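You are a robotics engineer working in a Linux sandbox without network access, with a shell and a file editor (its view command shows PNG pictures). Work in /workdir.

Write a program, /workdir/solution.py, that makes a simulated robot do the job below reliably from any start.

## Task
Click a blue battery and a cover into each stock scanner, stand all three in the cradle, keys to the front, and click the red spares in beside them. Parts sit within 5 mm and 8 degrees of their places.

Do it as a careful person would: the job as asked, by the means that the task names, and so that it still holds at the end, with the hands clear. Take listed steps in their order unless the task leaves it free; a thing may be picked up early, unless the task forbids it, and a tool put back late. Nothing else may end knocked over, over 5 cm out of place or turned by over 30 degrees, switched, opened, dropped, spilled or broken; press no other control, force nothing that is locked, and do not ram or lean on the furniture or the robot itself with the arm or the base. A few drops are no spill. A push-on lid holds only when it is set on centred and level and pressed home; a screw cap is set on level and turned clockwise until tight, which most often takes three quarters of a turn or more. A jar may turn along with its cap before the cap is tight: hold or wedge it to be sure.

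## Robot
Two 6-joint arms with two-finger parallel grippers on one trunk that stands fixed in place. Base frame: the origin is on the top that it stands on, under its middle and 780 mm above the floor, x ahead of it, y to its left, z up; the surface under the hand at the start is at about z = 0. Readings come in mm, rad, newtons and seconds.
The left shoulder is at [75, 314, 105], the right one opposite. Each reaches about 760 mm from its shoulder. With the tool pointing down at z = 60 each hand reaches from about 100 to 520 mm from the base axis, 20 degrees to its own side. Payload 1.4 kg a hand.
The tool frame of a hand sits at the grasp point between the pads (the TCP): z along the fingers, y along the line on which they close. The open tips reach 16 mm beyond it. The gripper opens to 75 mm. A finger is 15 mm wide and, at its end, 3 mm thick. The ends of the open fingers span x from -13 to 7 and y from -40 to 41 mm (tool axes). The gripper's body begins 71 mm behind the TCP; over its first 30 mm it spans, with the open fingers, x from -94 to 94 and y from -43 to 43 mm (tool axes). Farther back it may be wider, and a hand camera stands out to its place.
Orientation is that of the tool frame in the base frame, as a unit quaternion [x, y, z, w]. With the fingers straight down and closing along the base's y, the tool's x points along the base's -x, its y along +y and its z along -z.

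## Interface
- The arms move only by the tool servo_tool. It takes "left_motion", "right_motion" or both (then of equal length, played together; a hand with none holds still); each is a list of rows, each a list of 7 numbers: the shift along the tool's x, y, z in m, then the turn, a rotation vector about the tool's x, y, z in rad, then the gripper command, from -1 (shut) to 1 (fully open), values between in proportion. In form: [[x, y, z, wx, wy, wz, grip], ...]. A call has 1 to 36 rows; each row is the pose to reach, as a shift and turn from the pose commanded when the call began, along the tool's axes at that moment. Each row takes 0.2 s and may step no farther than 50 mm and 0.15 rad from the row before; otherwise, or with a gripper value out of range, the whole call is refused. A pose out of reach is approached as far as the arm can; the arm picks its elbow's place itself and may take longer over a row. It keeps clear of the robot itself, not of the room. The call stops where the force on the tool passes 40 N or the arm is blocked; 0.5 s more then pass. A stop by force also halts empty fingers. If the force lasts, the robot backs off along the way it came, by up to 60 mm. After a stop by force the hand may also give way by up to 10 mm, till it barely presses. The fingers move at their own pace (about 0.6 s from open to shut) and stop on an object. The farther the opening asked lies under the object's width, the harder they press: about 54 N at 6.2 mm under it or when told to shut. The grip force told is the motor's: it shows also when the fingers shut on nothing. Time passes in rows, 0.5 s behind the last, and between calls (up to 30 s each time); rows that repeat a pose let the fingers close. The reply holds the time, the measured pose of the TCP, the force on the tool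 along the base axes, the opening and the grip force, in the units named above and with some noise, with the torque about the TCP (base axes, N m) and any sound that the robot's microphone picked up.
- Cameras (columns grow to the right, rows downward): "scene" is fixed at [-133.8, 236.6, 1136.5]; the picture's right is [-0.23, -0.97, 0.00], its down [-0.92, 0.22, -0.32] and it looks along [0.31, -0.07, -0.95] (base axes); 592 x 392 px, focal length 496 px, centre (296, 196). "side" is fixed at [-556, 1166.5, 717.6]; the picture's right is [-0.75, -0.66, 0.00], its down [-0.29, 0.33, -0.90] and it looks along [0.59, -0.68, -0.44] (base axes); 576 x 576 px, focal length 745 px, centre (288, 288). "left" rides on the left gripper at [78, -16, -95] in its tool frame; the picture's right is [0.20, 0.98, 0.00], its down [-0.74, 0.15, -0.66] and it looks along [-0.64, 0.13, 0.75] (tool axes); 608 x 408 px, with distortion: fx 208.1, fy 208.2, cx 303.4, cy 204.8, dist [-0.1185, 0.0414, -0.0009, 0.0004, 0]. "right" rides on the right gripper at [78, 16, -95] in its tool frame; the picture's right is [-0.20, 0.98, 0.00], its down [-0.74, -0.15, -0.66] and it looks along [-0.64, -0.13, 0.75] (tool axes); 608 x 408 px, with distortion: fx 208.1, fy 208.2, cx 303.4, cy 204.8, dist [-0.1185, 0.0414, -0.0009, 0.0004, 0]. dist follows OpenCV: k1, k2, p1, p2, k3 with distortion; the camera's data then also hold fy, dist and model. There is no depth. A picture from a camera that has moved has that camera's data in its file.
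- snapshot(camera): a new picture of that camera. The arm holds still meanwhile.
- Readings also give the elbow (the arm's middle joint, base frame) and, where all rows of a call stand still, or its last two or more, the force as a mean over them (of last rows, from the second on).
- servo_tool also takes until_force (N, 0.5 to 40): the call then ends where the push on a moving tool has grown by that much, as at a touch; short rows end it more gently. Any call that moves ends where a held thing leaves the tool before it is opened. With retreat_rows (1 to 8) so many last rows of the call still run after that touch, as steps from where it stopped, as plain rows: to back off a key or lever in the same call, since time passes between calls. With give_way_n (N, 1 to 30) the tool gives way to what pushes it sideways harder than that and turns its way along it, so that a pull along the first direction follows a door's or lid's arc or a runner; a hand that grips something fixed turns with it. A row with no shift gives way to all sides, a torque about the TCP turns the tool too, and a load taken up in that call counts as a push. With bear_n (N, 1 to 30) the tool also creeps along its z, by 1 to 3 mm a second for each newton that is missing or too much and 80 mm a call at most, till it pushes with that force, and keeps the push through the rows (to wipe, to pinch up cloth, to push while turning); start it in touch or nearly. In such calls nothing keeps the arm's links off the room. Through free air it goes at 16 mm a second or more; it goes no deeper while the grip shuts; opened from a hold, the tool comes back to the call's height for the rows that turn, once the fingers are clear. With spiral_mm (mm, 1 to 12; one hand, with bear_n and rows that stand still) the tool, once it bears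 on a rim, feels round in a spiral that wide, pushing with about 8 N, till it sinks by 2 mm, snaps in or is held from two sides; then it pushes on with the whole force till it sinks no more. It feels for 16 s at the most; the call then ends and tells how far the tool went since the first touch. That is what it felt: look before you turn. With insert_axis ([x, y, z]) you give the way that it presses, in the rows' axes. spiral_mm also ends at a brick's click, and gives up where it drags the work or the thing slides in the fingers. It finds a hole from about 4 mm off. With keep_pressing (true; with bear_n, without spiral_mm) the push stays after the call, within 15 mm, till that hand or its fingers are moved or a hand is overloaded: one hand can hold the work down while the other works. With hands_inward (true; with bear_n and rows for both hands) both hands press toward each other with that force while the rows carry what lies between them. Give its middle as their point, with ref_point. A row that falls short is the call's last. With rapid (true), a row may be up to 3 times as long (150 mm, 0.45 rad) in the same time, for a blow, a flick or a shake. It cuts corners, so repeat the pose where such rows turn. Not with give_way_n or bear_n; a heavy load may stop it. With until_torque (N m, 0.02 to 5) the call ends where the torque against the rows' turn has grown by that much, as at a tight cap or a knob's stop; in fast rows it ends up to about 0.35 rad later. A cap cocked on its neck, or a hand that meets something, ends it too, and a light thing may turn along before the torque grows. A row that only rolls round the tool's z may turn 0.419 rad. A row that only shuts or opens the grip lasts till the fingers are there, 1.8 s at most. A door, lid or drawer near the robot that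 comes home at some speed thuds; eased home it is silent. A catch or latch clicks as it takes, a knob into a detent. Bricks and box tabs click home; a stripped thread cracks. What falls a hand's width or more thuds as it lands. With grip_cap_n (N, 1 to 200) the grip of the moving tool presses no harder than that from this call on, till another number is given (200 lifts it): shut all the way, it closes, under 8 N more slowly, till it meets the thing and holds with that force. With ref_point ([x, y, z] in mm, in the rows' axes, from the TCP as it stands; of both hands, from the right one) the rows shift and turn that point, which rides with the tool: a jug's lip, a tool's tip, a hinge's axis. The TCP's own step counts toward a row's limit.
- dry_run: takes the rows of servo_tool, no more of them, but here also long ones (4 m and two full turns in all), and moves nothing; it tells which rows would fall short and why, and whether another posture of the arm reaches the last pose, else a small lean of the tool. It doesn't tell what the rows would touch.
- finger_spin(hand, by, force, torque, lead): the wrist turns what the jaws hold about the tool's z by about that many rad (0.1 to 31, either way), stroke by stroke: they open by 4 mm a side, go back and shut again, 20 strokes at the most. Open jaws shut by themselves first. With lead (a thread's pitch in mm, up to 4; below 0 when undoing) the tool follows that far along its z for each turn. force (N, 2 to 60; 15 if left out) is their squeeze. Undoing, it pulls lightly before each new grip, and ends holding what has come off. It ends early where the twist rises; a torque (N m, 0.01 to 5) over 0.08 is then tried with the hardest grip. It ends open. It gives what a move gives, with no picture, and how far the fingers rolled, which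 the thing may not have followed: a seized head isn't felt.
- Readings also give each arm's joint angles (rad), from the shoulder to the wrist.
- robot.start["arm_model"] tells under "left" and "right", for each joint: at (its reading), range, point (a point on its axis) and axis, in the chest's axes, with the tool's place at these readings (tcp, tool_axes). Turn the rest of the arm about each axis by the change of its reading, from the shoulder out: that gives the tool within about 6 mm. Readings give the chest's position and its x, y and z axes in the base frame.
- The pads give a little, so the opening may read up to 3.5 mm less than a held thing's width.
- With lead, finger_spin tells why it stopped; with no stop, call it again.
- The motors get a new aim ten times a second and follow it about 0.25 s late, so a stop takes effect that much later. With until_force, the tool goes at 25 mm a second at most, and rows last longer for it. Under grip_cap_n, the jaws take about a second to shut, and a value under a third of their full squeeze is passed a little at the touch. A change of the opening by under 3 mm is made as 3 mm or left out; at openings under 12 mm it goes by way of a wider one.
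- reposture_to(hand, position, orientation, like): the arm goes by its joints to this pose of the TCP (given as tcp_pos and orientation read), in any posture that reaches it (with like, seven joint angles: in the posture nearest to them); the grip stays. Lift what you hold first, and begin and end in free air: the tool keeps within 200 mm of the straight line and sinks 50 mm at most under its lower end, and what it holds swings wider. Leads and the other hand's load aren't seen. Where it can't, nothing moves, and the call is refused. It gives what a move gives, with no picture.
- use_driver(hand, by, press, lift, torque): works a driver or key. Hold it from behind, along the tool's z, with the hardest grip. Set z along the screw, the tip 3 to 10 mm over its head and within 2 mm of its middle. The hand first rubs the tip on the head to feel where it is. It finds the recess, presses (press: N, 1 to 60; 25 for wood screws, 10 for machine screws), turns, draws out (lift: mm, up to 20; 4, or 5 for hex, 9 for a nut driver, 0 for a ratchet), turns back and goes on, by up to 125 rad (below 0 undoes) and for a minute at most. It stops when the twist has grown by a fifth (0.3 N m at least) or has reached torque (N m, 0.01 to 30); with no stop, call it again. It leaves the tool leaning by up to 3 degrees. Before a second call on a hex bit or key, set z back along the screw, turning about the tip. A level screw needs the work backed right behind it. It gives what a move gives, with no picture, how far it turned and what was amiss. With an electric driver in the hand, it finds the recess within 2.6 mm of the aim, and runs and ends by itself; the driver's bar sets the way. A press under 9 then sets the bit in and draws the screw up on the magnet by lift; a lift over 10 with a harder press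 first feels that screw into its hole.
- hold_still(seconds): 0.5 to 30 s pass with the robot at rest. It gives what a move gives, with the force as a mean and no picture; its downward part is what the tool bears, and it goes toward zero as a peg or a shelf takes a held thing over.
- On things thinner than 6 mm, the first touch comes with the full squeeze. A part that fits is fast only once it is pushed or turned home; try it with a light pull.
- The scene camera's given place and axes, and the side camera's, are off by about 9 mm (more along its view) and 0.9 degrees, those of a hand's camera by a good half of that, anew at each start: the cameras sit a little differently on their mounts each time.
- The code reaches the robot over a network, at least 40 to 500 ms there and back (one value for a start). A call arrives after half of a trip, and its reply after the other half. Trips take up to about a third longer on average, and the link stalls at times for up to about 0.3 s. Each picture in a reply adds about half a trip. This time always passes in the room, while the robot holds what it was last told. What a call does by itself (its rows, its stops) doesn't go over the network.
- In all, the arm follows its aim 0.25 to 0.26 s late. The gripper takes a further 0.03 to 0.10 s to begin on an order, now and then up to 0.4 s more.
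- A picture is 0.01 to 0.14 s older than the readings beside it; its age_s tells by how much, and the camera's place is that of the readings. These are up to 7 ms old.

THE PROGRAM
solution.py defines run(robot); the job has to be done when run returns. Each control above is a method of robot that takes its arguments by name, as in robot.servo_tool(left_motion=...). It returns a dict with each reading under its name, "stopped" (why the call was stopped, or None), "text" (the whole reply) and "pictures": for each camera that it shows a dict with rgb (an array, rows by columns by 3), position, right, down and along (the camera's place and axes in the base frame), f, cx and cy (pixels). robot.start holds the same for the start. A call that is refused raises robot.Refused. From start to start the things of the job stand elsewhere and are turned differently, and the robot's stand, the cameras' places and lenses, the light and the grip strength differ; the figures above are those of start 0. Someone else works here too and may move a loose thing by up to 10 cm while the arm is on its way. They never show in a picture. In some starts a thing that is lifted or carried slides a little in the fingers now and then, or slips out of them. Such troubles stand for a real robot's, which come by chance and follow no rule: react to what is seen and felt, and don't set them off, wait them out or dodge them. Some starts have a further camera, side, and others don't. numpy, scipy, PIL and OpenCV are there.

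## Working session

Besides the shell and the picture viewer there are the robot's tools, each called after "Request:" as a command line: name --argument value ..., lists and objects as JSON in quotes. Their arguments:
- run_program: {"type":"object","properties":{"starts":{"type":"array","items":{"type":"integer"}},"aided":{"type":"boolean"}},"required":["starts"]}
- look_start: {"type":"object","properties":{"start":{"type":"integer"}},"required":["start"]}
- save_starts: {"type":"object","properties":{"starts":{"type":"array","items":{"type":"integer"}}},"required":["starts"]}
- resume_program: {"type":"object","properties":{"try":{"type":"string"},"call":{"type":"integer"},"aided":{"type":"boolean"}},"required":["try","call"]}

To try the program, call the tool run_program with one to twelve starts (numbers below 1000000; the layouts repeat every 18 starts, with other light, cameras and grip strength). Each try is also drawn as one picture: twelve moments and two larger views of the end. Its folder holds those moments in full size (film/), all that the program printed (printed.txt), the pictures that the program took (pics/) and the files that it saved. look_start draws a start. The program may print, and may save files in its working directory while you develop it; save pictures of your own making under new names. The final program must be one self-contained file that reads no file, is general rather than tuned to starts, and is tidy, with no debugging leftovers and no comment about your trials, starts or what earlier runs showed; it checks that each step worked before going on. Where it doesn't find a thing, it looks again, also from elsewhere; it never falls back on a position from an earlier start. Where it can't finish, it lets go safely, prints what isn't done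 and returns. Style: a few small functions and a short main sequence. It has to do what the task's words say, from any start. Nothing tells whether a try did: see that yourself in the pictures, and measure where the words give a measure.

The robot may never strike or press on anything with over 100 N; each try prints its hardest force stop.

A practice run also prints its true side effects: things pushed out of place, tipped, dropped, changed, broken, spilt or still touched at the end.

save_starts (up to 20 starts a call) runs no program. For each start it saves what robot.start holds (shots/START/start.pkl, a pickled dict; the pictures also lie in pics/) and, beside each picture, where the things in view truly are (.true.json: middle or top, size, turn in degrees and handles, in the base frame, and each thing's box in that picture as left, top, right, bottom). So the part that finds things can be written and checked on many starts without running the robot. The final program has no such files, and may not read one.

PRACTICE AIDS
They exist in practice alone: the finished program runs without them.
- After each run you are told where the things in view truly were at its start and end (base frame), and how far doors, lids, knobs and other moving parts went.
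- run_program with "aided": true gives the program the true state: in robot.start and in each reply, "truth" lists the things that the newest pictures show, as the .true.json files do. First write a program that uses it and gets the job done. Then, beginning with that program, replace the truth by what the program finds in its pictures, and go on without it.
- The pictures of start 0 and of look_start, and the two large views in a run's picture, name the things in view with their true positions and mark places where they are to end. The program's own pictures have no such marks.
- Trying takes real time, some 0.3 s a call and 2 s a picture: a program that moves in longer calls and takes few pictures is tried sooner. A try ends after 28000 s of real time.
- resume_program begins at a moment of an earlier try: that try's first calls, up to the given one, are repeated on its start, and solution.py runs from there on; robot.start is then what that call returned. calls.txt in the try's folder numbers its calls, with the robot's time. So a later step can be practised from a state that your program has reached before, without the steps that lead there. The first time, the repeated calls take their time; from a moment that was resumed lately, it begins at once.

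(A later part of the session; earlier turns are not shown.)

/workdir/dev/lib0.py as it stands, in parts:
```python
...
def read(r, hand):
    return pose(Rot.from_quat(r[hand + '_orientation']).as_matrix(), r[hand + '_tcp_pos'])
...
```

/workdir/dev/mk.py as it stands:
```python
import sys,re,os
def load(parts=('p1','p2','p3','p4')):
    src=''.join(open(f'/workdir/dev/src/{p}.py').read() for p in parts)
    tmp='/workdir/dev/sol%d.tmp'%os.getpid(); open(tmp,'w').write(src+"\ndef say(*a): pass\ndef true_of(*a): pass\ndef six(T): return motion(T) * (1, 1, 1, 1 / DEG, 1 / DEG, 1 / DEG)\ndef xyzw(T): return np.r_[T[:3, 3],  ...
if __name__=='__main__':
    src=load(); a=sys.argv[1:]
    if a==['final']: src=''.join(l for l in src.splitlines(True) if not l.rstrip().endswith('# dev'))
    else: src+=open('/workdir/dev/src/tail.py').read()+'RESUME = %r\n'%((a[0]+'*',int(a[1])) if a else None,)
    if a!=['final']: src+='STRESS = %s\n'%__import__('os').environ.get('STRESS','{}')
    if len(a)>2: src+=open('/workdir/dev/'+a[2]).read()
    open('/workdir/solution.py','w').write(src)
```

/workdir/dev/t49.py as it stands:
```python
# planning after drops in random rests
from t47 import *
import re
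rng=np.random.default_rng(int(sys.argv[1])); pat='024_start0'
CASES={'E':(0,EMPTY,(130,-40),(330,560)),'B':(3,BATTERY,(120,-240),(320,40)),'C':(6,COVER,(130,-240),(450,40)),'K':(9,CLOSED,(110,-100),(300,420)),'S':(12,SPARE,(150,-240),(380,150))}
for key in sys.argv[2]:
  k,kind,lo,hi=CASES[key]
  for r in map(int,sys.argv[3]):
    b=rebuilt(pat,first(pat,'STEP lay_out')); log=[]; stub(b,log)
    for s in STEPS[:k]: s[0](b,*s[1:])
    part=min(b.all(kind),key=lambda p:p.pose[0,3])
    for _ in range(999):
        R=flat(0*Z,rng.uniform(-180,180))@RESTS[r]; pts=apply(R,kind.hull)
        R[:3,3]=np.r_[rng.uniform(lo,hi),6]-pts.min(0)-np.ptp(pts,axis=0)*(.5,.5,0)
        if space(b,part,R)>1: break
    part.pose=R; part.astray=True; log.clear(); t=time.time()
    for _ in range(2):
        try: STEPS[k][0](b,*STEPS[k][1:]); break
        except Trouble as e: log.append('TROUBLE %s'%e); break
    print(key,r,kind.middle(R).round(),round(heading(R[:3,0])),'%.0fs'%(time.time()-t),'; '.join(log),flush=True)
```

```bash
cd /workdir/dev && export PYTHONPATH=.:$PYTHONPATH OMP_NUM_THREADS=1 && cat t47.py | head -60; grep -n "clicks\|owner(" src/*.py t47.py t49.py; python3 -m pyflakes sol.py 2>&1 | head
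```

```text
# the whole job with stubs: planning only
from t44 import *
def stub(b,log):
    t=time.time()
    def take(bench,hand,part,grasp,opening):
        r=room_at(hand,bench.obstacles(part),part.kind,part.pose,grasp,opening)
        hand.load=part; hand.as_gripped=part.in_hand=inv(grasp); part.astray=False
        log.append('%s%s %s x%d y%d t%d r%.0f'%(hand.side[0],part.kind.name[0]+part.kind.name[-1],part.pose[:2,3].astype(int).tolist(),grasp[0,3],round(heading(-grasp[:3,0])),round(np.arccos(-grasp[2,2])/DEG),r)); return True
    def put(bench,hand,places):
        part,place=hand.load,roomiest(bench,hand,places)
        if place is None: return False
        log.append('put%s up%s'%(xyzw(place).astype(int).tolist(),place[2,:3].round(1).tolist()) if place[2,2]<.9 or abs(xyzw(place)[3]+90)>9 else 'put'); hand.load=None; part.in_hand=None
        half=np.ptp(part.kind.hull,axis=0); u=place[2,:3]/half; k=np.abs(u).argmax(); up=np.eye(3)[k]*np.sign(u[k])
        R=pose(turn=Rotation.align_vectors([Z],[place[:3,:3]@up])[0].as_rotvec())@place; R[:3,3]=0
        pts=apply(R,part.kind.hull); R[:3,3]=part.kind.middle(place)*(1,1,0)+6*Z-pts.min(0)-np.ptp(pts,axis=0)*(.5,.5,0)
        part.pose=place if place[2,2]>.9 else R; return True
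    def approach(bench,hand,part,*a): part.pose=pose(last[0][3])@part.pose; log.append('%s %s %s'%(hand.side[0],last[0][2],last[0][3].round())); return False
    def click_in(bench,hand,host,seat):
        part=hand.load; hosts=[host] if host.kind is CRADLE else bench.all(host.kind)
        log.append('seat'+str([round(max(room_at(hand,bench.obstacles(),part.kind,g,inv(part.in_hand),hand.span+11) for g in part.kind.alike(h.pose@seat))) for h in hosts]))
        if roomiest(bench,hand,part.kind.alike(host.pose@seat)) is None: return False
        hand.load=None; part.share=0; return True
    def hand_over(bench,scanner):
        sol.pick(bench,bench.right,scanner,[bench.frame@HAND_OVER],(15,30)); bench.right.load=None; bench.left.load=scanner
    def let_go(bench,hand): hand.load=None
    sol.take,sol.put,sol.approach,sol.click_in,sol.hand_over,sol.let_go=take,put,approach,click_in,hand_over,let_go
    sol.lower=lambda *a:0
    sol.say=lambda *a:last.__setitem__(0,a)
    sol.print=lambda *a:0
    for h in b.hands: h.grip=lambda *a:0; h.view=lambda:types.SimpleNamespace(find=lambda *a:Sight(1,np.eye(4),0,0))
STEPS=([(sol.lay_out,k) for k in (3,2,1)]+[(sol.fit,BATTERY,EMPTY,LOADED)]*3+[(sol.fit,COVER,LOADED,CLOSED)]*3+[(sol.stand,p) for p in POCKETS]+[(sol.add_spare,)]*2)
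if __name__=='__main__':
  for d in sorted(glob.glob('/workdir/runs/'+sys.argv[1])):
    pat=d.split('/')[-1]; b=rebuilt(pat,first(pat,'STEP lay_out')); log=[]; stub(b,log); t=time.time()
    for s in STEPS:
        try: s[0](b,*s[1:])
        except Trouble as e: log.append('TROUBLE %s'%e); break
    print(pat,'%.0fs'%(time.time()-t),'; '.join(x for x in log if x!='put' and not (' t0 r5' in x and ' x0 ' in x) and not re.fullmatch(r'seat\[[5, ]*\]',x)) if (re:=__import__('re')) else '')
src/p4.py:382:    """The right hand clicks a part into a scanner, trying one scanner after the other."""
src/p4.py:455:    """The right hand clicks a spare into a free bay of the cradle."""
src/x1.py:51:    c = R.clicks
src/x1.py:56:        if R.clicks == c: R.send([np.eye(4)] * 10, bear_n=n)
src/x2.py:12:        c = L.clicks
src/x2.py:30:        c = R.clicks
src/x2.py:33:            if R.clicks > c: return
src/x3.py:21:    R.line(pose(-5 * Z) @ seat() @ inv(p.in_hand), until_force=5); c = R.clicks
src/x3.py:25:        if R.clicks > c: break
src/x3.py:27:    if R.clicks > c or keep:
src/x3.py:30:    return R.clicks > c
python3.13: No module named pyflakes
```

```bash
cd /workdir/dev && export PYTHONPATH=.:$PYTHONPATH OMP_NUM_THREADS=1 && (timeout 500 python3 t47.py '027_start3[0-3]' > /tmp/o1.txt 2>&1 &); timeout 500 python3 t50.py '027_start3*' 2>&1 | cut -c1-200 | tail -12; sleep 20; tail -20 /tmp/o1.txt | cut -c1-200
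```

```text
_start34 13 COVER old [(1.0, 485, -241), (0.8, 482, -158)] new [(1.0, 485, -241), (0.86, 398, -242), (0.8, 482, -158)]
_start35 11 COVER old [(0.91, 472, -143), (0.7, 485, -226)] new [(0.91, 492, -137)]
_start37 11 COVER old [(0.8, 469, -301), (0.76, 379, -300)] new [(0.8, 469, -301), (0.76, 379, -299), (0.72, 458, -217)]
_start38 11 COVER old [(0.7, 371, -248)] new [(0.72, 372, -248), (0.7, 466, -252)]
{'EMPTY': array([44.  ,  0.  ,  0.  , 22.  , 62.18]), 'CRADLE': array([19. ,  0. ,  0. , 20. , 48.1]), 'COVER': array([61.  ,  2.  ,  4.  , 32.  , 57.62]), 'SPARE': array([50.  ,  0.  ,  0.  , 32.  , 
027_start30 1s l drags [-91.  27.   0.]; l drags [-91. -28.   0.]; rcr [476, -241] x0 y0 t10 r5; rcr [488, -168] x0 y180 t20 r5; rsr [206, -10] x15 y180 t0 r5; rsr [284, -9] x15 y180 t0 r5; rsr [128, 
027_start31 7s put[195, -14, 6, 0] up[0.0, 0.0, 1.0]; l drags [-91.  28.   0.]; l drags [-92. -26.   0.]; rcr [461, -247] x0 y0 t10 r5; rsr [195, -14] x15 y180 t0 r5; rsr [273, -14] x15 y180 t0 r5; rs
027_start32 2s l drags [-91.  29.   0.]; l drags [-92. -25.   0.]; rcr [480, -250] x0 y180 t10 r5; rcr [479, -166] x0 y0 t10 r5; TROUBLE the cover cannot be picked up
027_start33 1s l drags [-91.  28.   0.]; l drags [-92. -27.   0.]; rcr [474, -242] x0 y0 t10 r5; rcr [472, -160] x0 y0 t10 r5; rsr [208, -9] x15 y180 t0 r5; rsr [286, -9] x15 y180 t0 r5; rsr [130, -10
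```

```bash
cd /workdir/dev && export PYTHONPATH=.:$PYTHONPATH && rm -rf src_c9 && cp -r src src_c9 && python3 mk.py && tail -2 ../solution.py && python3 -c "import ast;ast.parse(open('/workdir/solution.py').read())"
```

```text
RESUME = None
STRESS = {}
```

Request:
run_program --starts '[42,43,44,45,46,47,48,49,50,51,52,53]' --aided false

```text
start 42: the program ran to its end; ended at 1249 s after 673 calls; force stops 0; side effects: none; picture: runs/028_start42/film.png
truly, at the start (base frame, mm): stock scanner middle [425.0, 535.0, 21.0], turned -88.0 degrees; stock scanner middle [423.0, 635.0, 21.0], turned -93.0 degrees; stock scanner middle [263.0, 585.0, 21.0], turned -89.0 degrees; scanner battery middle [217.0, -160.0, 15.0], turned -87.0 degrees; scanner battery middle [219.0, -240.0, 15.0], turned -94.0 degrees; scanner battery middle [289.0, -153.0, 15.0], turned 94.0 degrees; spare battery middle [301.0, -240.0, 18.0], turned -92.0 degrees; spare battery middle [381.0, -160.0, 18.0], turned -85.0 degrees; battery cover middle [381.0, -245.0, 17.0], turned -90.0 degrees; battery cover middle [467.0, -162.0, 17.0], turned -90.0 degrees; battery cover middle [469.0, -245.0, 17.0], turned -90.0 degrees; rubber stamp middle [250.0, -320.0, 39.0], turned -90.0 degrees; price checker middle [612.0, -345.0, 104.0], turned -90.0 degrees; price checker switch middle [610.0, -338.0, 210.0], slid to 0.0 (shut 0.0, open 14.0); block of goods-in forms middle [265.0, -460.0, 5.0], turned -90.0 degrees; ticket printer switch middle [525.0, -524.0, 103.0], slid to 0.0 (shut 0.0, open 14.0)
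truly, at the end (base frame, mm): stock scanner middle [245.0, 330.0, 95.0], turned -90.0 degrees; stock scanner middle [250.0, 256.0, 95.0], turned -90.0 degrees; stock scanner middle [245.0, 405.0, 95.0], turned -90.0 degrees; scanner battery middle [259.0, 405.0, 107.0], turned 90.0 degrees; scanner battery middle [265.0, 256.0, 106.0], turned -90.0 degrees; spare battery middle [243.0, 120.0, 30.0], turned 90.0 degrees; spare battery middle [243.0, 182.0, 30.0], turned -90.0 degrees; battery cover middle [261.0, 330.0, 107.0], turned 90.0 degrees; battery cover middle [267.0, 256.0, 106.0], turned 90.0 degrees; battery cover middle [261.0, 405.0, 107.0], turned 90.0 degrees; rubber stamp middle [250.0, -320.0, 39.0], turned -90.0 degrees; block of goods-in forms middle [265.0, -460.0, 5.0], turned -90.0 degrees; scanner cradle middle [243.0, 270.0, 30.0], turned -90.0 degrees; price checker switch middle [610.0, -338.0, 210.0], slid to 0.0 (shut 0.0, open 14.0); price checker middle [612.0, -345.0, 104.0], turned -90.0 degrees; lab beaker middle [395.0, 725.0, 48.0], turned -180.0 degrees
truly, parts that move: price checker switch slides from 0 (shut) to 14 (open) mm: 0 at the start, 0 to 0 on the way, 0 at the end; ticket printer switch slides from 0 (shut) to 14 (open) mm: 0 at the start, 0 to 0 on the way, 0 at the end; flip lid turns from 0 (shut) to 165 (open) degrees: -0 at the start, -0 to -0 on the way, 0 at the end; kitchen scale tare button slides from 0 (shut) to 2 (open) mm: -0 at the start, -0 to -0 on the way, -0 at the end; top drawer unit drawer slides from 0 (shut) to 455 (open) mm: 0 at the start, 0 to 0 on the way, 0 at the end
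blue battery [ 219. -248.] on 1 False 30
blue battery [ 218. -248.] on 0 True 6
blue battery [ 219. -167.] on 1 True 6
blue battery [ 291. -163.] on 2 True 14
cover [ 378. -258.] on 0 False 30
cover [ 378. -258.] on 1 True 14
cover [ 467. -261.] on 0 True 6
cover [ 469. -178.] on 2 True 22
red spare [ 300. -251.] on 3 True 14
red spare [ 383. -172.] on 3 True 22
All done.

start 43: the program ran to its end; ended at 1170 s after 653 calls; force stops 0; side effects: none; picture: runs/028_start43/film.png
truly, at the start (base frame, mm): stock scanner middle [425.0, 535.0, 21.0], turned -88.0 degrees; stock scanner middle [423.0, 635.0, 21.0], turned -93.0 degrees; stock scanner middle [263.0, 585.0, 21.0], turned -89.0 degrees; scanner battery middle [217.0, -160.0, 15.0], turned -87.0 degrees; scanner battery middle [219.0, -240.0, 15.0], turned -94.0 degrees; scanner battery middle [286.0, -145.0, 15.0], turned 10.0 degrees; spare battery middle [301.0, -240.0, 18.0], turned -92.0 degrees; spare battery middle [381.0, -160.0, 18.0], turned -85.0 degrees; battery cover middle [381.0, -245.0, 17.0], turned -90.0 degrees; battery cover middle [468.0, -153.0, 17.0], turned -36.0 degrees; battery cover middle [469.0, -245.0, 17.0], turned -90.0 degrees; rubber stamp middle [250.0, -320.0, 39.0], turned -90.0 degrees; price checker middle [612.0, -345.0, 104.0], turned -90.0 degrees; block of goods-in forms middle [265.0, -460.0, 5.0], turned -90.0 degrees; scanner cradle middle [243.0, 270.0, 30.0], turned -90.0 degrees; ticket printer switch middle [525.0, -524.0, 103.0], slid to 0.0 (shut 0.0, open 14.0)
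truly, at the end (base frame, mm): stock scanner middle [250.0, 330.0, 95.0], turned -90.0 degrees; stock scanner middle [249.0, 255.0, 95.0], turned -90.0 degrees; stock scanner middle [248.0, 404.0, 95.0], turned -90.0 degrees; scanner battery middle [265.0, 330.0, 106.0], turned 90.0 degrees; scanner battery middle [263.0, 404.0, 107.0], turned 90.0 degrees; scanner battery middle [264.0, 255.0, 107.0], turned -90.0 degrees; spare battery middle [243.0, 120.0, 30.0], turned 90.0 degrees; spare battery middle [243.0, 182.0, 30.0], turned -89.0 degrees; battery cover middle [267.0, 330.0, 106.0], turned 90.0 degrees; battery cover middle [266.0, 255.0, 106.0], turned 90.0 degrees; battery cover middle [265.0, 404.0, 107.0], turned 90.0 degrees; rubber stamp middle [250.0, -320.0, 39.0], turned -90.0 degrees; block of goods-in forms middle [265.0, -460.0, 5.0], turned -90.0 degrees; scanner cradle middle [243.0, 270.0, 30.0], turned -90.0 degrees; lab beaker middle [395.0, 725.0, 48.0], turned -180.0 degrees; price checker switch middle [610.0, -338.0, 210.0], slid to 0.0 (shut 0.0, open 14.0)
truly, parts that move: ticket printer switch slides from 0 (shut) to 14 (open) mm: 0 at the start, 0 to 0 on the way, 0 at the end; price checker switch slides from 0 (shut) to 14 (open) mm: 0 at the start, 0 to 0 on the way, 0 at the end; kitchen scale tare button slides from 0 (shut) to 2 (open) mm: -0 at the start, -0 to -0 on the way, -0 at the end; flip lid turns from 0 (shut) to 165 (open) degrees: 0 at the start, 0 to 0 on the way, 0 at the end
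blue battery [ 241. -241.] on 0 True 6
blue battery [ 239. -161.] on 2 True 22
blue battery [ 306. -146.] on 1 True 14
cover [ 400. -245.] on 1 False 30
cover [ 400. -245.] on 0 False 30
cover [ 400. -245.] on 2 True 14
cover [ 493. -244.] on 1 False 30
cover [ 493. -244.] on 0 True 6
cover [ 491. -149.] on 1 True 6
red spare [ 325. -240.] on 3 True 14
red spare [ 402. -157.] on 3 True 6
All done.

start 44: the program ran to its end; ended at 1121 s after 699 calls; force stops 0; side effects: none; picture: runs/028_start44/film.png
truly, at the start (base frame, mm): stock scanner middle [425.0, 535.0, 21.0], turned -88.0 degrees; stock scanner middle [423.0, 635.0, 21.0], turned -93.0 degrees; stock scanner middle [213.0, 569.0, 21.0], turned 115.0 degrees; scanner battery middle [217.0, -160.0, 15.0], turned -87.0 degrees; scanner battery middle [219.0, -240.0, 15.0], turned -94.0 degrees; scanner battery middle [299.0, -160.0, 15.0], turned -88.0 degrees; spare battery middle [301.0, -240.0, 18.0], turned -92.0 degrees; spare battery middle [381.0, -160.0, 18.0], turned -85.0 degrees; battery cover middle [381.0, -245.0, 17.0], turned -90.0 degrees; battery cover middle [467.0, -162.0, 17.0], turned -90.0 degrees; battery cover middle [469.0, -245.0, 17.0], turned -90.0 degrees; rubber stamp middle [250.0, -320.0, 39.0], turned -90.0 degrees; price checker middle [612.0, -345.0, 104.0], turned -90.0 degrees; block of goods-in forms middle [265.0, -460.0, 5.0], turned -90.0 degrees; scanner cradle middle [243.0, 270.0, 30.0], turned -90.0 degrees; ticket printer switch middle [525.0, -524.0, 103.0], slid to 0.0 (shut 0.0, open 14.0)
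truly, at the end (base frame, mm): stock scanner middle [250.0, 329.0, 95.0], turned -90.0 degrees; stock scanner middle [246.0, 254.0, 95.0], turned -90.0 degrees; stock scanner middle [248.0, 404.0, 95.0], turned -90.0 degrees; scanner battery middle [265.0, 329.0, 106.0], turned 90.0 degrees; scanner battery middle [261.0, 254.0, 107.0], turned 90.0 degrees; scanner battery middle [263.0, 404.0, 107.0], turned 90.0 degrees; spare battery middle [243.0, 120.0, 30.0], turned 90.0 degrees; spare battery middle [243.0, 182.0, 30.0], turned -90.0 degrees; battery cover middle [267.0, 329.0, 106.0], turned 90.0 degrees; battery cover middle [263.0, 254.0, 107.0], turned 90.0 degrees; battery cover middle [265.0, 404.0, 107.0], turned 90.0 degrees; rubber stamp middle [250.0, -320.0, 39.0], turned -90.0 degrees; block of goods-in forms middle [265.0, -460.0, 5.0], turned -90.0 degrees; scanner cradle middle [243.0, 270.0, 30.0], turned -90.0 degrees; price checker switch middle [610.0, -338.0, 210.0], slid to 0.0 (shut 0.0, open 14.0); lab beaker middle [395.0, 725.0, 48.0], turned -180.0 degrees
truly, parts that move: ticket printer switch slides from 0 (shut) to 14 (open) mm: 0 at the start, 0 to 0 on the way, 0 at the end; price checker switch slides from 0 (shut) to 14 (open) mm: 0 at the start, 0 to 0 on the way, 0 at the end; flip lid turns from 0 (shut) to 165 (open) degrees: -0 at the start, -0 to -0 on the way, 0 at the end; kitchen scale tare button slides from 0 (shut) to 2 (open) mm: -0 at the start, -0 to -0 on the way, -0 at the end
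blue battery [ 236. -237.] on 2 True 14
blue battery [ 234. -158.] on 1 True 6
blue battery [ 316. -156.] on 0 False 30
fit: the blue battery does not click
blue battery [ 316. -156.] on 0 True 22
cover [ 397. -238.] on 0 False 30
cover [ 397. -238.] on 1 True 6
cover [ 487. -236.] on 2 False 30
cover [ 487. -236.] on 0 True 14
cover [ 484. -153.] on 2 True 14
red spare [ 321. -235.] on 3 True 22
red spare [ 397. -153.] on 3 True 14
All done.

start 45: the program ran to its end; ended at 1474 s after 762 calls; force stops 0; side effects: none; picture: runs/028_start45/film.png
truly, at the start (base frame, mm): stock scanner middle [425.0, 535.0, 21.0], turned -88.0 degrees; stock scanner middle [423.0, 635.0, 21.0], turned -93.0 degrees; stock scanner middle [217.0, 601.0, 21.0], turned 53.0 degrees; scanner battery middle [217.0, -160.0, 15.0], turned -87.0 degrees; scanner battery middle [226.0, -231.0, 15.0], turned 154.0 degrees; scanner battery middle [314.0, -143.0, 15.0], turned 12.0 degrees; spare battery middle [301.0, -240.0, 18.0], turned -92.0 degrees; spare battery middle [381.0, -160.0, 18.0], turned -85.0 degrees; battery cover middle [371.0, -243.0, 17.0], turned 8.0 degrees; battery cover middle [467.0, -162.0, 17.0], turned -90.0 degrees; battery cover middle [469.0, -245.0, 17.0], turned -90.0 degrees; rubber stamp middle [250.0, -320.0, 39.0], turned -90.0 degrees; price checker middle [612.0, -345.0, 104.0], turned -90.0 degrees; block of goods-in forms middle [265.0, -460.0, 5.0], turned -90.0 degrees; scanner cradle middle [243.0, 270.0, 30.0], turned -90.0 degrees; ticket printer switch middle [525.0, -524.0, 103.0], slid to 0.0 (shut 0.0, open 14.0)
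truly, at the end (base frame, mm): stock scanner middle [246.0, 330.0, 95.0], turned -90.0 degrees; stock scanner middle [250.0, 256.0, 95.0], turned -90.0 degrees; stock scanner middle [246.0, 406.0, 95.0], turned -90.0 degrees; scanner battery middle [266.0, 256.0, 106.0], turned 90.0 degrees; scanner battery middle [261.0, 330.0, 107.0], turned -90.0 degrees; scanner battery middle [260.0, 406.0, 107.0], turned 90.0 degrees; spare battery middle [243.0, 120.0, 30.0], turned 90.0 degrees; spare battery middle [243.0, 182.0, 30.0], turned -90.0 degrees; battery cover middle [263.0, 330.0, 107.0], turned -90.0 degrees; battery cover middle [268.0, 256.0, 106.0], turned 90.0 degrees; battery cover middle [262.0, 406.0, 107.0], turned 90.0 degrees; rubber stamp middle [250.0, -320.0, 39.0], turned -90.0 degrees; block of goods-in forms middle [265.0, -460.0, 5.0], turned -90.0 degrees; scanner cradle middle [243.0, 270.0, 30.0], turned -90.0 degrees; price checker switch middle [610.0, -338.0, 210.0], slid to 0.0 (shut 0.0, open 14.0); lab beaker middle [395.0, 725.0, 48.0], turned -180.0 degrees
truly, parts that move: ticket printer switch slides from 0 (shut) to 14 (open) mm: 0 at the start, 0 to 0 on the way, 0 at the end; price checker switch slides from 0 (shut) to 14 (open) mm: 0 at the start, 0 to 0 on the way, 0 at the end; flip lid turns from 0 (shut) to 165 (open) degrees: -0 at the start, -0 to -0 on the way, 0 at the end; kitchen scale tare button slides from 0 (shut) to 2 (open) mm: -0 at the start, -0 to -0 on the way, -0 at the end; flip lid turns from 0 (shut) to 165 (open) degrees: 0 at the start, 0 to 0 on the way, 0 at the end; flip lid turns from 0 (shut) to 165 (open) degrees: 0 at the start, 0 to 0 on the way, 0 at the end; top drawer unit drawer slides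 from 0 (shut) to 455 (open) mm: 0 at the start, 0 to 0 on the way, 0 at the end
blue battery [ 241. -232.] on 2 True 6
blue battery [ 231. -162.] on 1 True 6
fit: the blue battery is not in the fingers
blue battery [ 308. -100.] on 0 True 6
cover [ 382. -244.] on 2 True 22
cover [ 483. -244.] on 0 True 22
cover [ 481. -161.] on 1 True 14
stand: the scanner with cover is not in the fingers
add_spare: the red spare is not in the fingers
red spare [ 343. -198.] on 3 True 30
red spare [ 395. -158.] on 3 True 22
All done.

start 46: the program ran to its end; ended at 921 s after 545 calls; force stops 0; side effects: none; picture: runs/028_start46/film.png
truly, at the start (base frame, mm): stock scanner middle [425.0, 535.0, 21.0], turned -88.0 degrees; stock scanner middle [423.0, 635.0, 21.0], turned -93.0 degrees; stock scanner middle [208.0, 593.0, 21.0], turned -66.0 degrees; scanner battery middle [215.0, -147.0, 15.0], turned 86.0 degrees; scanner battery middle [219.0, -240.0, 15.0], turned -94.0 degrees; scanner battery middle [299.0, -160.0, 15.0], turned -88.0 degrees; spare battery middle [285.0, -233.0, 18.0], turned 176.0 degrees; spare battery middle [381.0, -160.0, 18.0], turned -85.0 degrees; battery cover middle [381.0, -245.0, 17.0], turned -90.0 degrees; battery cover middle [467.0, -162.0, 17.0], turned -90.0 degrees; battery cover middle [469.0, -245.0, 17.0], turned -90.0 degrees; rubber stamp middle [250.0, -320.0, 39.0], turned -90.0 degrees; price checker middle [612.0, -345.0, 104.0], turned -90.0 degrees; scanner cradle middle [243.0, 270.0, 30.0], turned -90.0 degrees; block of goods-in forms middle [265.0, -460.0, 5.0], turned -90.0 degrees; ticket printer switch middle [525.0, -524.0, 103.0], slid to 0.0 (shut 0.0, open 14.0)
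truly, at the end (base frame, mm): stock scanner middle [249.0, 329.0, 95.0], turned -90.0 degrees; stock scanner middle [248.0, 256.0, 95.0], turned -90.0 degrees; stock scanner middle [246.0, 406.0, 95.0], turned -90.0 degrees; scanner battery middle [260.0, 406.0, 107.0], turned 90.0 degrees; scanner battery middle [264.0, 329.0, 107.0], turned 90.0 degrees; spare battery middle [243.0, 120.0, 30.0], turned 90.0 degrees; spare battery middle [243.0, 182.0, 30.0], turned -90.0 degrees; battery cover middle [266.0, 329.0, 106.0], turned 90.0 degrees; battery cover middle [265.0, 256.0, 107.0], turned 90.0 degrees; battery cover middle [262.0, 406.0, 107.0], turned 90.0 degrees; rubber stamp middle [250.0, -320.0, 39.0], turned -90.0 degrees; block of goods-in forms middle [265.0, -460.0, 5.0], turned -90.0 degrees; scanner cradle middle [243.0, 270.0, 30.0], turned -90.0 degrees; price checker switch middle [610.0, -338.0, 210.0], slid to 0.0 (shut 0.0, open 14.0); price checker middle [612.0, -345.0, 104.0], turned -90.0 degrees; ticket printer switch middle [525.0, -524.0, 103.0], slid to 0.0 (shut 0.0, open 14.0)
truly, parts that move: ticket printer switch slides from 0 (shut) to 14 (open) mm: 0 at the start, 0 to 0 on the way, 0 at the end; price checker switch slides from 0 (shut) to 14 (open) mm: 0 at the start, 0 to 0 on the way, 0 at the end; flip lid turns from 0 (shut) to 165 (open) degrees: -0 at the start, -0 to -0 on the way, 0 at the end; flip lid turns from 0 (shut) to 165 (open) degrees: -0 at the start, -0 to -0 on the way, -0 at the end; flip lid turns from 0 (shut) to 165 (open) degrees: -0 at the start, -0 to -0 on the way, -0 at the end; kitchen scale tare button slides from 0 (shut) to 2 (open) mm: -0 at the start, -0 to -0 on the way, -0 at the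 end; flip lid turns from 0 (shut) to 165 (open) degrees: 0 at the start, 0 to 0 on the way, 0 at the end; flip lid turns from 0 (shut) to 165 (open) degrees: 0 at the start, 0 to 0 on the way, 0 at the end
blue battery [ 221. -240.] on 2 True 6
blue battery [ 216. -147.] on 1 True 6
blue battery [ 300. -160.] on 0 True 22
cover [ 379. -243.] on 0 True 14
cover [ 471. -243.] on 2 True 14
cover [ 468. -159.] on 1 True 14
red spare [ 286. -229.] on 3 True 22
red spare [ 380. -156.] on 3 True 22
All done.

start 47: the program ran to its end; ended at 980 s after 684 calls; force stops 15, the hardest at 52 N; side effects: none; picture: runs/028_start47/film.png
truly, at the start (base frame, mm): stock scanner middle [425.0, 535.0, 21.0], turned -88.0 degrees; stock scanner middle [375.0, 642.0, 21.0], turned -84.0 degrees; stock scanner middle [202.0, 600.0, 21.0], turned 71.0 degrees; scanner battery middle [217.0, -160.0, 15.0], turned -87.0 degrees; scanner battery middle [204.0, -228.0, 15.0], turned 91.0 degrees; scanner battery middle [299.0, -160.0, 15.0], turned -88.0 degrees; spare battery middle [301.0, -240.0, 18.0], turned -92.0 degrees; spare battery middle [381.0, -160.0, 18.0], turned -85.0 degrees; battery cover middle [381.0, -245.0, 17.0], turned -90.0 degrees; battery cover middle [467.0, -162.0, 17.0], turned -90.0 degrees; battery cover middle [469.0, -245.0, 17.0], turned -90.0 degrees; rubber stamp middle [250.0, -320.0, 39.0], turned -90.0 degrees; price checker middle [612.0, -345.0, 104.0], turned -90.0 degrees; block of goods-in forms middle [265.0, -460.0, 5.0], turned -90.0 degrees; ticket printer switch middle [525.0, -524.0, 103.0], slid to 0.0 (shut 0.0, open 14.0); scanner cradle middle [243.0, 270.0, 30.0], turned -90.0 degrees
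truly, at the end (base frame, mm): stock scanner middle [286.0, -2.0, 21.0], turned 179.0 degrees; stock scanner middle [129.0, -12.0, 13.0], turned -180.0 degrees; stock scanner middle [206.0, -11.0, 21.0], turned 178.0 degrees; scanner battery middle [129.0, 0.0, 27.0], turned 0.0 degrees; scanner battery middle [207.0, 1.0, 35.0], turned 178.0 degrees; scanner battery middle [286.0, 10.0, 35.0], turned -2.0 degrees; spare battery middle [301.0, -239.0, 18.0], turned -92.0 degrees; spare battery middle [381.0, -159.0, 18.0], turned -85.0 degrees; battery cover middle [286.0, 10.0, 37.0], turned -2.0 degrees; battery cover middle [129.0, 0.0, 29.0], turned -180.0 degrees; battery cover middle [207.0, 1.0, 37.0], turned -3.0 degrees; rubber stamp middle [250.0, -320.0, 39.0], turned -90.0 degrees; block of goods-in forms middle [265.0, -460.0, 5.0], turned -90.0 degrees; scanner cradle middle [243.0, 273.0, 30.0], turned -90.0 degrees; price checker switch middle [610.0, -338.0, 210.0], slid to 0.0 (shut 0.0, open 14.0); price checker middle [612.0, -345.0, 104.0], turned -90.0 degrees
truly, parts that move: ticket printer switch slides from 0 (shut) to 14 (open) mm: 0 at the start, 0 to 0 on the way, 0 at the end; price checker switch slides from 0 (shut) to 14 (open) mm: 0 at the start, 0 to 0 on the way, 0 at the end; flip lid turns from 0 (shut) to 165 (open) degrees: 0 at the start, 0 to 0 on the way, 0 at the end; flip lid turns from 0 (shut) to 165 (open) degrees: 0 at the start, 0 to 0 on the way, 0 at the end; flip lid turns from 0 (shut) to 165 (open) degrees: 0 at the start, 0 to 0 on the way, 0 at the end; kitchen scale tare button slides from 0 (shut) to 2 (open) mm: -0 at the start, -0 to -0 on the way, -0 at the end; top drawer unit drawer slides from 0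 (shut) to 455 (open) mm: 0 at the start, 0 to 0 on the way, 0 at the end
blue battery [ 196. -232.] on 1 True 6
blue battery [ 210. -168.] on 0 True 14
blue battery [ 292. -172.] on 2 True 22
cover [ 367. -261.] on 1 False 30
cover [ 367. -261.] on 0 False 30
cover [ 367. -261.] on 2 True 22
cover [ 457. -266.] on 1 True 22
fit: the right arm was stopped: stopped in row 2 (right hand): the force on the tool passed its limit at 49 N (the readings are from after the stop); the commanded pose is now the measured one
fit: the right arm was stopped: stopped in row 2 (right hand): the arm was blocked (hand on something outside); the commanded pose is now the measured one
fit: the right arm was stopped: stopped in row 2 (right hand): the force on the tool passed its limit at 44 N (the readings are from after the stop); the commanded pose is now the measured one
fit: the right arm was stopped: stopped in row 3 (right hand): the force on the tool passed its limit at 52 N (the readings are from after the stop); the commanded pose is now the measured one
fit: the right arm was stopped: stopped in row 3 (right hand): the force on the tool passed its limit at 46 N (the readings are from after the stop); the commanded pose is now the measured one
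fit: the right arm was stopped: stopped in row 3 (right hand): the force on the tool passed its limit at 43 N (the readings are from after the stop); the commanded pose is now the measured one
cover [ 215. -157.] on 0 True 6
stand: the fingers do not get round the scanner with cover
stand: the fingers do not get round the scanner with cover
stand: the fingers do not get round the scanner with cover
stand: the fingers do not get round the scanner with cover
stand: the fingers do not get round the scanner with cover
stand: the fingers do not get round the scanner with cover
stand: the fingers do not get round the scanner with cover
stand: the fingers do not get round the scanner with cover
stand: the fingers do not get round the scanner with cover
stand: the fingers do not get round the scanner with cover
stand: the fingers do not get round the scanner with cover
stand: the fingers do not get round the scanner with cover
Not done: stand, stand, stand, add_spare, add_spare

start 48: the program ran to its end; ended at 1211 s after 622 calls; force stops 0; side effects: none; picture: runs/028_start48/film.png
truly, at the start (base frame, mm): stock scanner middle [425.0, 535.0, 21.0], turned -88.0 degrees; stock scanner middle [423.0, 635.0, 21.0], turned -93.0 degrees; stock scanner middle [285.0, 583.0, 21.0], turned 0.0 degrees; scanner battery middle [202.0, -173.0, 15.0], turned -104.0 degrees; scanner battery middle [219.0, -240.0, 15.0], turned -94.0 degrees; scanner battery middle [299.0, -160.0, 15.0], turned -88.0 degrees; spare battery middle [301.0, -240.0, 18.0], turned -92.0 degrees; spare battery middle [381.0, -160.0, 18.0], turned -85.0 degrees; battery cover middle [381.0, -245.0, 17.0], turned -90.0 degrees; battery cover middle [482.0, -173.0, 17.0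], turned -109.0 degrees; battery cover middle [469.0, -245.0, 17.0], turned -90.0 degrees; rubber stamp middle [250.0, -320.0, 39.0], turned -90.0 degrees; price checker middle [612.0, -345.0, 104.0], turned -90.0 degrees; block of goods-in forms middle [265.0, -460.0, 5.0], turned -90.0 degrees; scanner cradle middle [243.0, 270.0, 30.0], turned -90.0 degrees; ticket printer switch middle [525.0, -524.0, 103.0], slid to 0.0 (shut 0.0, open 14.0)
truly, at the end (base frame, mm): stock scanner middle [250.0, 330.0, 95.0], turned -90.0 degrees; stock scanner middle [246.0, 256.0, 95.0], turned -90.0 degrees; stock scanner middle [250.0, 405.0, 95.0], turned -90.0 degrees; scanner battery middle [265.0, 405.0, 106.0], turned 90.0 degrees; spare battery middle [243.0, 120.0, 30.0], turned 90.0 degrees; spare battery middle [243.0, 182.0, 30.0], turned -90.0 degrees; battery cover middle [268.0, 330.0, 106.0], turned 90.0 degrees; battery cover middle [263.0, 256.0, 107.0], turned 90.0 degrees; battery cover middle [267.0, 405.0, 106.0], turned 90.0 degrees; rubber stamp middle [250.0, -320.0, 39.0], turned -90.0 degrees; block of goods-in forms middle [265.0, -460.0, 5.0], turned -90.0 degrees; scanner cradle middle [243.0, 270.0, 30.0], turned -90.0 degrees; price checker switch middle [610.0, -338.0, 210.0], slid to 0.0 (shut 0.0, open 14.0); price checker middle [612.0, -345.0, 104.0], turned -90.0 degrees; lab beaker middle [395.0, 725.0, 48.0], turned -180.0 degrees; kit board middle [345.0, 200.0, 4.0], turned -90.0 degrees
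truly, parts that move: ticket printer switch slides from 0 (shut) to 14 (open) mm: 0 at the start, 0 to 0 on the way, 0 at the end; price checker switch slides from 0 (shut) to 14 (open) mm: 0 at the start, 0 to 0 on the way, 0 at the end; flip lid turns from 0 (shut) to 165 (open) degrees: -0 at the start, -0 to -0 on the way, 0 at the end; kitchen scale tare button slides from 0 (shut) to 2 (open) mm: -0 at the start, -0 to -0 on the way, -0 at the end; flip lid turns from 0 (shut) to 165 (open) degrees: 0 at the start, 0 to 0 on the way, 0 at the end; flip lid turns from 0 (shut) to 165 (open) degrees: 0 at the start, 0 to 0 on the way, 0 at the end
blue battery [ 228. -240.] on 2 True 6
blue battery [ 210. -173.] on 1 True 6
blue battery [ 307. -158.] on 0 True 6
cover [ 388. -242.] on 2 True 14
cover [ 478. -241.] on 0 True 6
cover [ 488. -169.] on 1 True 14
red spare [ 309. -238.] on 3 True 14
red spare [ 387. -156.] on 3 False 30
add_spare: the red spare does not click
red spare [ 387. -156.] on 3 True 22
All done.

start 49: the program ran to its end; ended at 1124 s after 678 calls; force stops 0; side effects: none; picture: runs/028_start49/film.png
truly, at the start (base frame, mm): stock scanner middle [425.0, 535.0, 21.0], turned -88.0 degrees; stock scanner middle [423.0, 635.0, 21.0], turned -93.0 degrees; stock scanner middle [242.0, 568.0, 21.0], turned 150.0 degrees; scanner battery middle [217.0, -160.0, 15.0], turned -87.0 degrees; scanner battery middle [219.0, -240.0, 15.0], turned -94.0 degrees; scanner battery middle [299.0, -160.0, 15.0], turned -88.0 degrees; spare battery middle [301.0, -240.0, 18.0], turned -92.0 degrees; spare battery middle [381.0, -160.0, 18.0], turned -85.0 degrees; battery cover middle [381.0, -245.0, 17.0], turned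 -90.0 degrees; battery cover middle [450.0, -157.0, 17.0], turned -179.0 degrees; battery cover middle [469.0, -245.0, 17.0], turned -90.0 degrees; rubber stamp middle [250.0, -320.0, 39.0], turned -90.0 degrees; price checker middle [612.0, -345.0, 104.0], turned -90.0 degrees; scanner cradle middle [243.0, 270.0, 30.0], turned -90.0 degrees; block of goods-in forms middle [265.0, -460.0, 5.0], turned -90.0 degrees; ticket printer switch middle [525.0, -524.0, 103.0], slid to 0.0 (shut 0.0, open 14.0)
truly, at the end (base frame, mm): stock scanner middle [246.0, 329.0, 95.0], turned -90.0 degrees; stock scanner middle [246.0, 255.0, 95.0], turned -90.0 degrees; stock scanner middle [245.0, 406.0, 95.0], turned -90.0 degrees; scanner battery middle [260.0, 255.0, 107.0], turned 90.0 degrees; scanner battery middle [260.0, 329.0, 107.0], turned 90.0 degrees; spare battery middle [243.0, 120.0, 30.0], turned 90.0 degrees; spare battery middle [243.0, 182.0, 30.0], turned -90.0 degrees; battery cover middle [262.0, 329.0, 107.0], turned 90.0 degrees; battery cover middle [262.0, 255.0, 107.0], turned 90.0 degrees; battery cover middle [262.0, 406.0, 107.0], turned 90.0 degrees; rubber stamp middle [250.0, -320.0, 39.0], turned -90.0 degrees; block of goods-in forms middle [265.0, -460.0, 5.0], turned -90.0 degrees; scanner cradle middle [243.0, 270.0, 30.0], turned -90.0 degrees; price checker switch middle [610.0, -338.0, 210.0], slid to 0.0 (shut 0.0, open 14.0); price checker middle [612.0, -345.0, 104.0], turned -90.0 degrees; lab beaker middle [395.0, 725.0, 48.0], turned -180.0 degrees
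truly, parts that move: ticket printer switch slides from 0 (shut) to 14 (open) mm: 0 at the start, 0 to 0 on the way, 0 at the end; price checker switch slides from 0 (shut) to 14 (open) mm: 0 at the start, 0 to 0 on the way, 0 at the end; flip lid turns from 0 (shut) to 165 (open) degrees: -0 at the start, -0 to -0 on the way, 0 at the end; flip lid turns from 0 (shut) to 165 (open) degrees: -0 at the start, -0 to -0 on the way, -0 at the end; flip lid turns from 0 (shut) to 165 (open) degrees: -0 at the start, -0 to -0 on the way, -0 at the end; kitchen scale tare button slides from 0 (shut) to 2 (open) mm: -0 at the start, -0 to -0 on the way, -0 at the end; flip lid turns from 0 (shut) to 165 (open) degrees: 0 at the start, 0 to 0 on the way, 0 at the end; flip lid turns from 0 (shut) to 165 (open) degrees: 0 at the start, 0 to 0 on the way, 0 at the end
blue battery [ 214. -244.] on 2 True 14
blue battery [ 211. -164.] on 1 True 6
blue battery [ 292. -164.] on 0 True 6
cover [ 373. -248.] on 1 False 30
cover [ 373. -248.] on 2 True 14
cover [ 462. -248.] on 1 False 30
cover [ 462. -248.] on 0 True 22
cover [ 442. -160.] on 1 True 14
red spare [ 294. -245.] on 3 True 14
red spare [ 373. -162.] on 3 True 6
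All done.

start 50: the program ran to its end; ended at 1060 s after 666 calls; force stops 0; side effects: none; picture: runs/028_start50/film.png
truly, at the start (base frame, mm): stock scanner middle [425.0, 535.0, 21.0], turned -88.0 degrees; stock scanner middle [423.0, 635.0, 21.0], turned -93.0 degrees; stock scanner middle [263.0, 585.0, 21.0], turned -89.0 degrees; scanner battery middle [217.0, -160.0, 15.0], turned -87.0 degrees; scanner battery middle [226.0, -229.0, 15.0], turned 24.0 degrees; scanner battery middle [293.0, -174.0, 15.0], turned -14.0 degrees; spare battery middle [301.0, -240.0, 18.0], turned -92.0 degrees; spare battery middle [381.0, -160.0, 18.0], turned -85.0 degrees; battery cover middle [381.0, -245.0, 17.0], turned -90.0 degrees; battery cover middle [467.0, -162.0, 17.0], turned -90.0 degrees; battery cover middle [469.0, -245.0, 17.0], turned -90.0 degrees; rubber stamp middle [250.0, -320.0, 39.0], turned -90.0 degrees; price checker middle [612.0, -345.0, 104.0], turned -90.0 degrees; price checker switch middle [610.0, -338.0, 210.0], slid to 0.0 (shut 0.0, open 14.0); block of goods-in forms middle [265.0, -460.0, 5.0], turned -90.0 degrees; scanner cradle middle [243.0, 270.0, 30.0], turned -90.0 degrees
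truly, at the end (base frame, mm): stock scanner middle [250.0, 329.0, 95.0], turned -90.0 degrees; stock scanner middle [248.0, 254.0, 95.0], turned -90.0 degrees; stock scanner middle [246.0, 404.0, 95.0], turned -90.0 degrees; scanner battery middle [260.0, 404.0, 107.0], turned 90.0 degrees; scanner battery middle [265.0, 329.0, 106.0], turned 90.0 degrees; spare battery middle [243.0, 120.0, 30.0], turned 90.0 degrees; spare battery middle [243.0, 182.0, 30.0], turned -90.0 degrees; battery cover middle [267.0, 329.0, 106.0], turned 90.0 degrees; battery cover middle [265.0, 254.0, 107.0], turned 90.0 degrees; battery cover middle [262.0, 404.0, 107.0], turned 90.0 degrees; rubber stamp middle [250.0, -320.0, 39.0], turned -90.0 degrees; block of goods-in forms middle [265.0, -460.0, 5.0], turned -90.0 degrees; scanner cradle middle [243.0, 270.0, 30.0], turned -90.0 degrees; price checker switch middle [610.0, -338.0, 210.0], slid to 0.0 (shut 0.0, open 14.0); price checker middle [612.0, -345.0, 104.0], turned -90.0 degrees; lab beaker middle [395.0, 725.0, 48.0], turned -180.0 degrees
truly, parts that move: price checker switch slides from 0 (shut) to 14 (open) mm: 0 at the start, 0 to 0 on the way, 0 at the end; ticket printer switch slides from 0 (shut) to 14 (open) mm: 0 at the start, 0 to 0 on the way, 0 at the end; flip lid turns from 0 (shut) to 165 (open) degrees: 0 at the start, 0 to 0 on the way, 0 at the end; kitchen scale tare button slides from 0 (shut) to 2 (open) mm: -0 at the start, -0 to -0 on the way, -0 at the end
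blue battery [ 237. -229.] on 0 True 22
blue battery [ 231. -163.] on 1 True 6
blue battery [ 308. -176.] on 3 True 14
cover [ 395. -249.] on 0 False 30
cover [ 395. -248.] on 3 True 14
cover [ 485. -250.] on 0 True 22
cover [ 484. -168.] on 1 True 14
stand: the scanner with cover is not in the fingers
red spare [ 318. -243.] on 2 True 14
red spare [ 397. -162.] on 2 True 14
All done.

start 51: the program ran to its end; ended at 1372 s after 716 calls; force stops 0; side effects: none; picture: runs/028_start51/film.png
truly, at the start (base frame, mm): stock scanner middle [425.0, 535.0, 21.0], turned -88.0 degrees; stock scanner middle [423.0, 635.0, 21.0], turned -93.0 degrees; stock scanner middle [225.0, 590.0, 21.0], turned -10.0 degrees; scanner battery middle [202.0, -162.0, 15.0], turned 42.0 degrees; scanner battery middle [219.0, -240.0, 15.0], turned -94.0 degrees; scanner battery middle [299.0, -160.0, 15.0], turned -88.0 degrees; spare battery middle [301.0, -240.0, 18.0], turned -92.0 degrees; spare battery middle [381.0, -160.0, 18.0], turned -85.0 degrees; battery cover middle [381.0, -245.0, 17.0], turned -90.0 degrees; battery cover middle [467.0, -162.0, 17.0], turned -90.0 degrees; battery cover middle [469.0, -245.0, 17.0], turned -90.0 degrees; rubber stamp middle [250.0, -320.0, 39.0], turned -90.0 degrees; price checker middle [612.0, -345.0, 104.0], turned -90.0 degrees; block of goods-in forms middle [265.0, -460.0, 5.0], turned -90.0 degrees; scanner cradle middle [243.0, 270.0, 30.0], turned -90.0 degrees; ticket printer switch middle [525.0, -524.0, 103.0], slid to 0.0 (shut 0.0, open 14.0)
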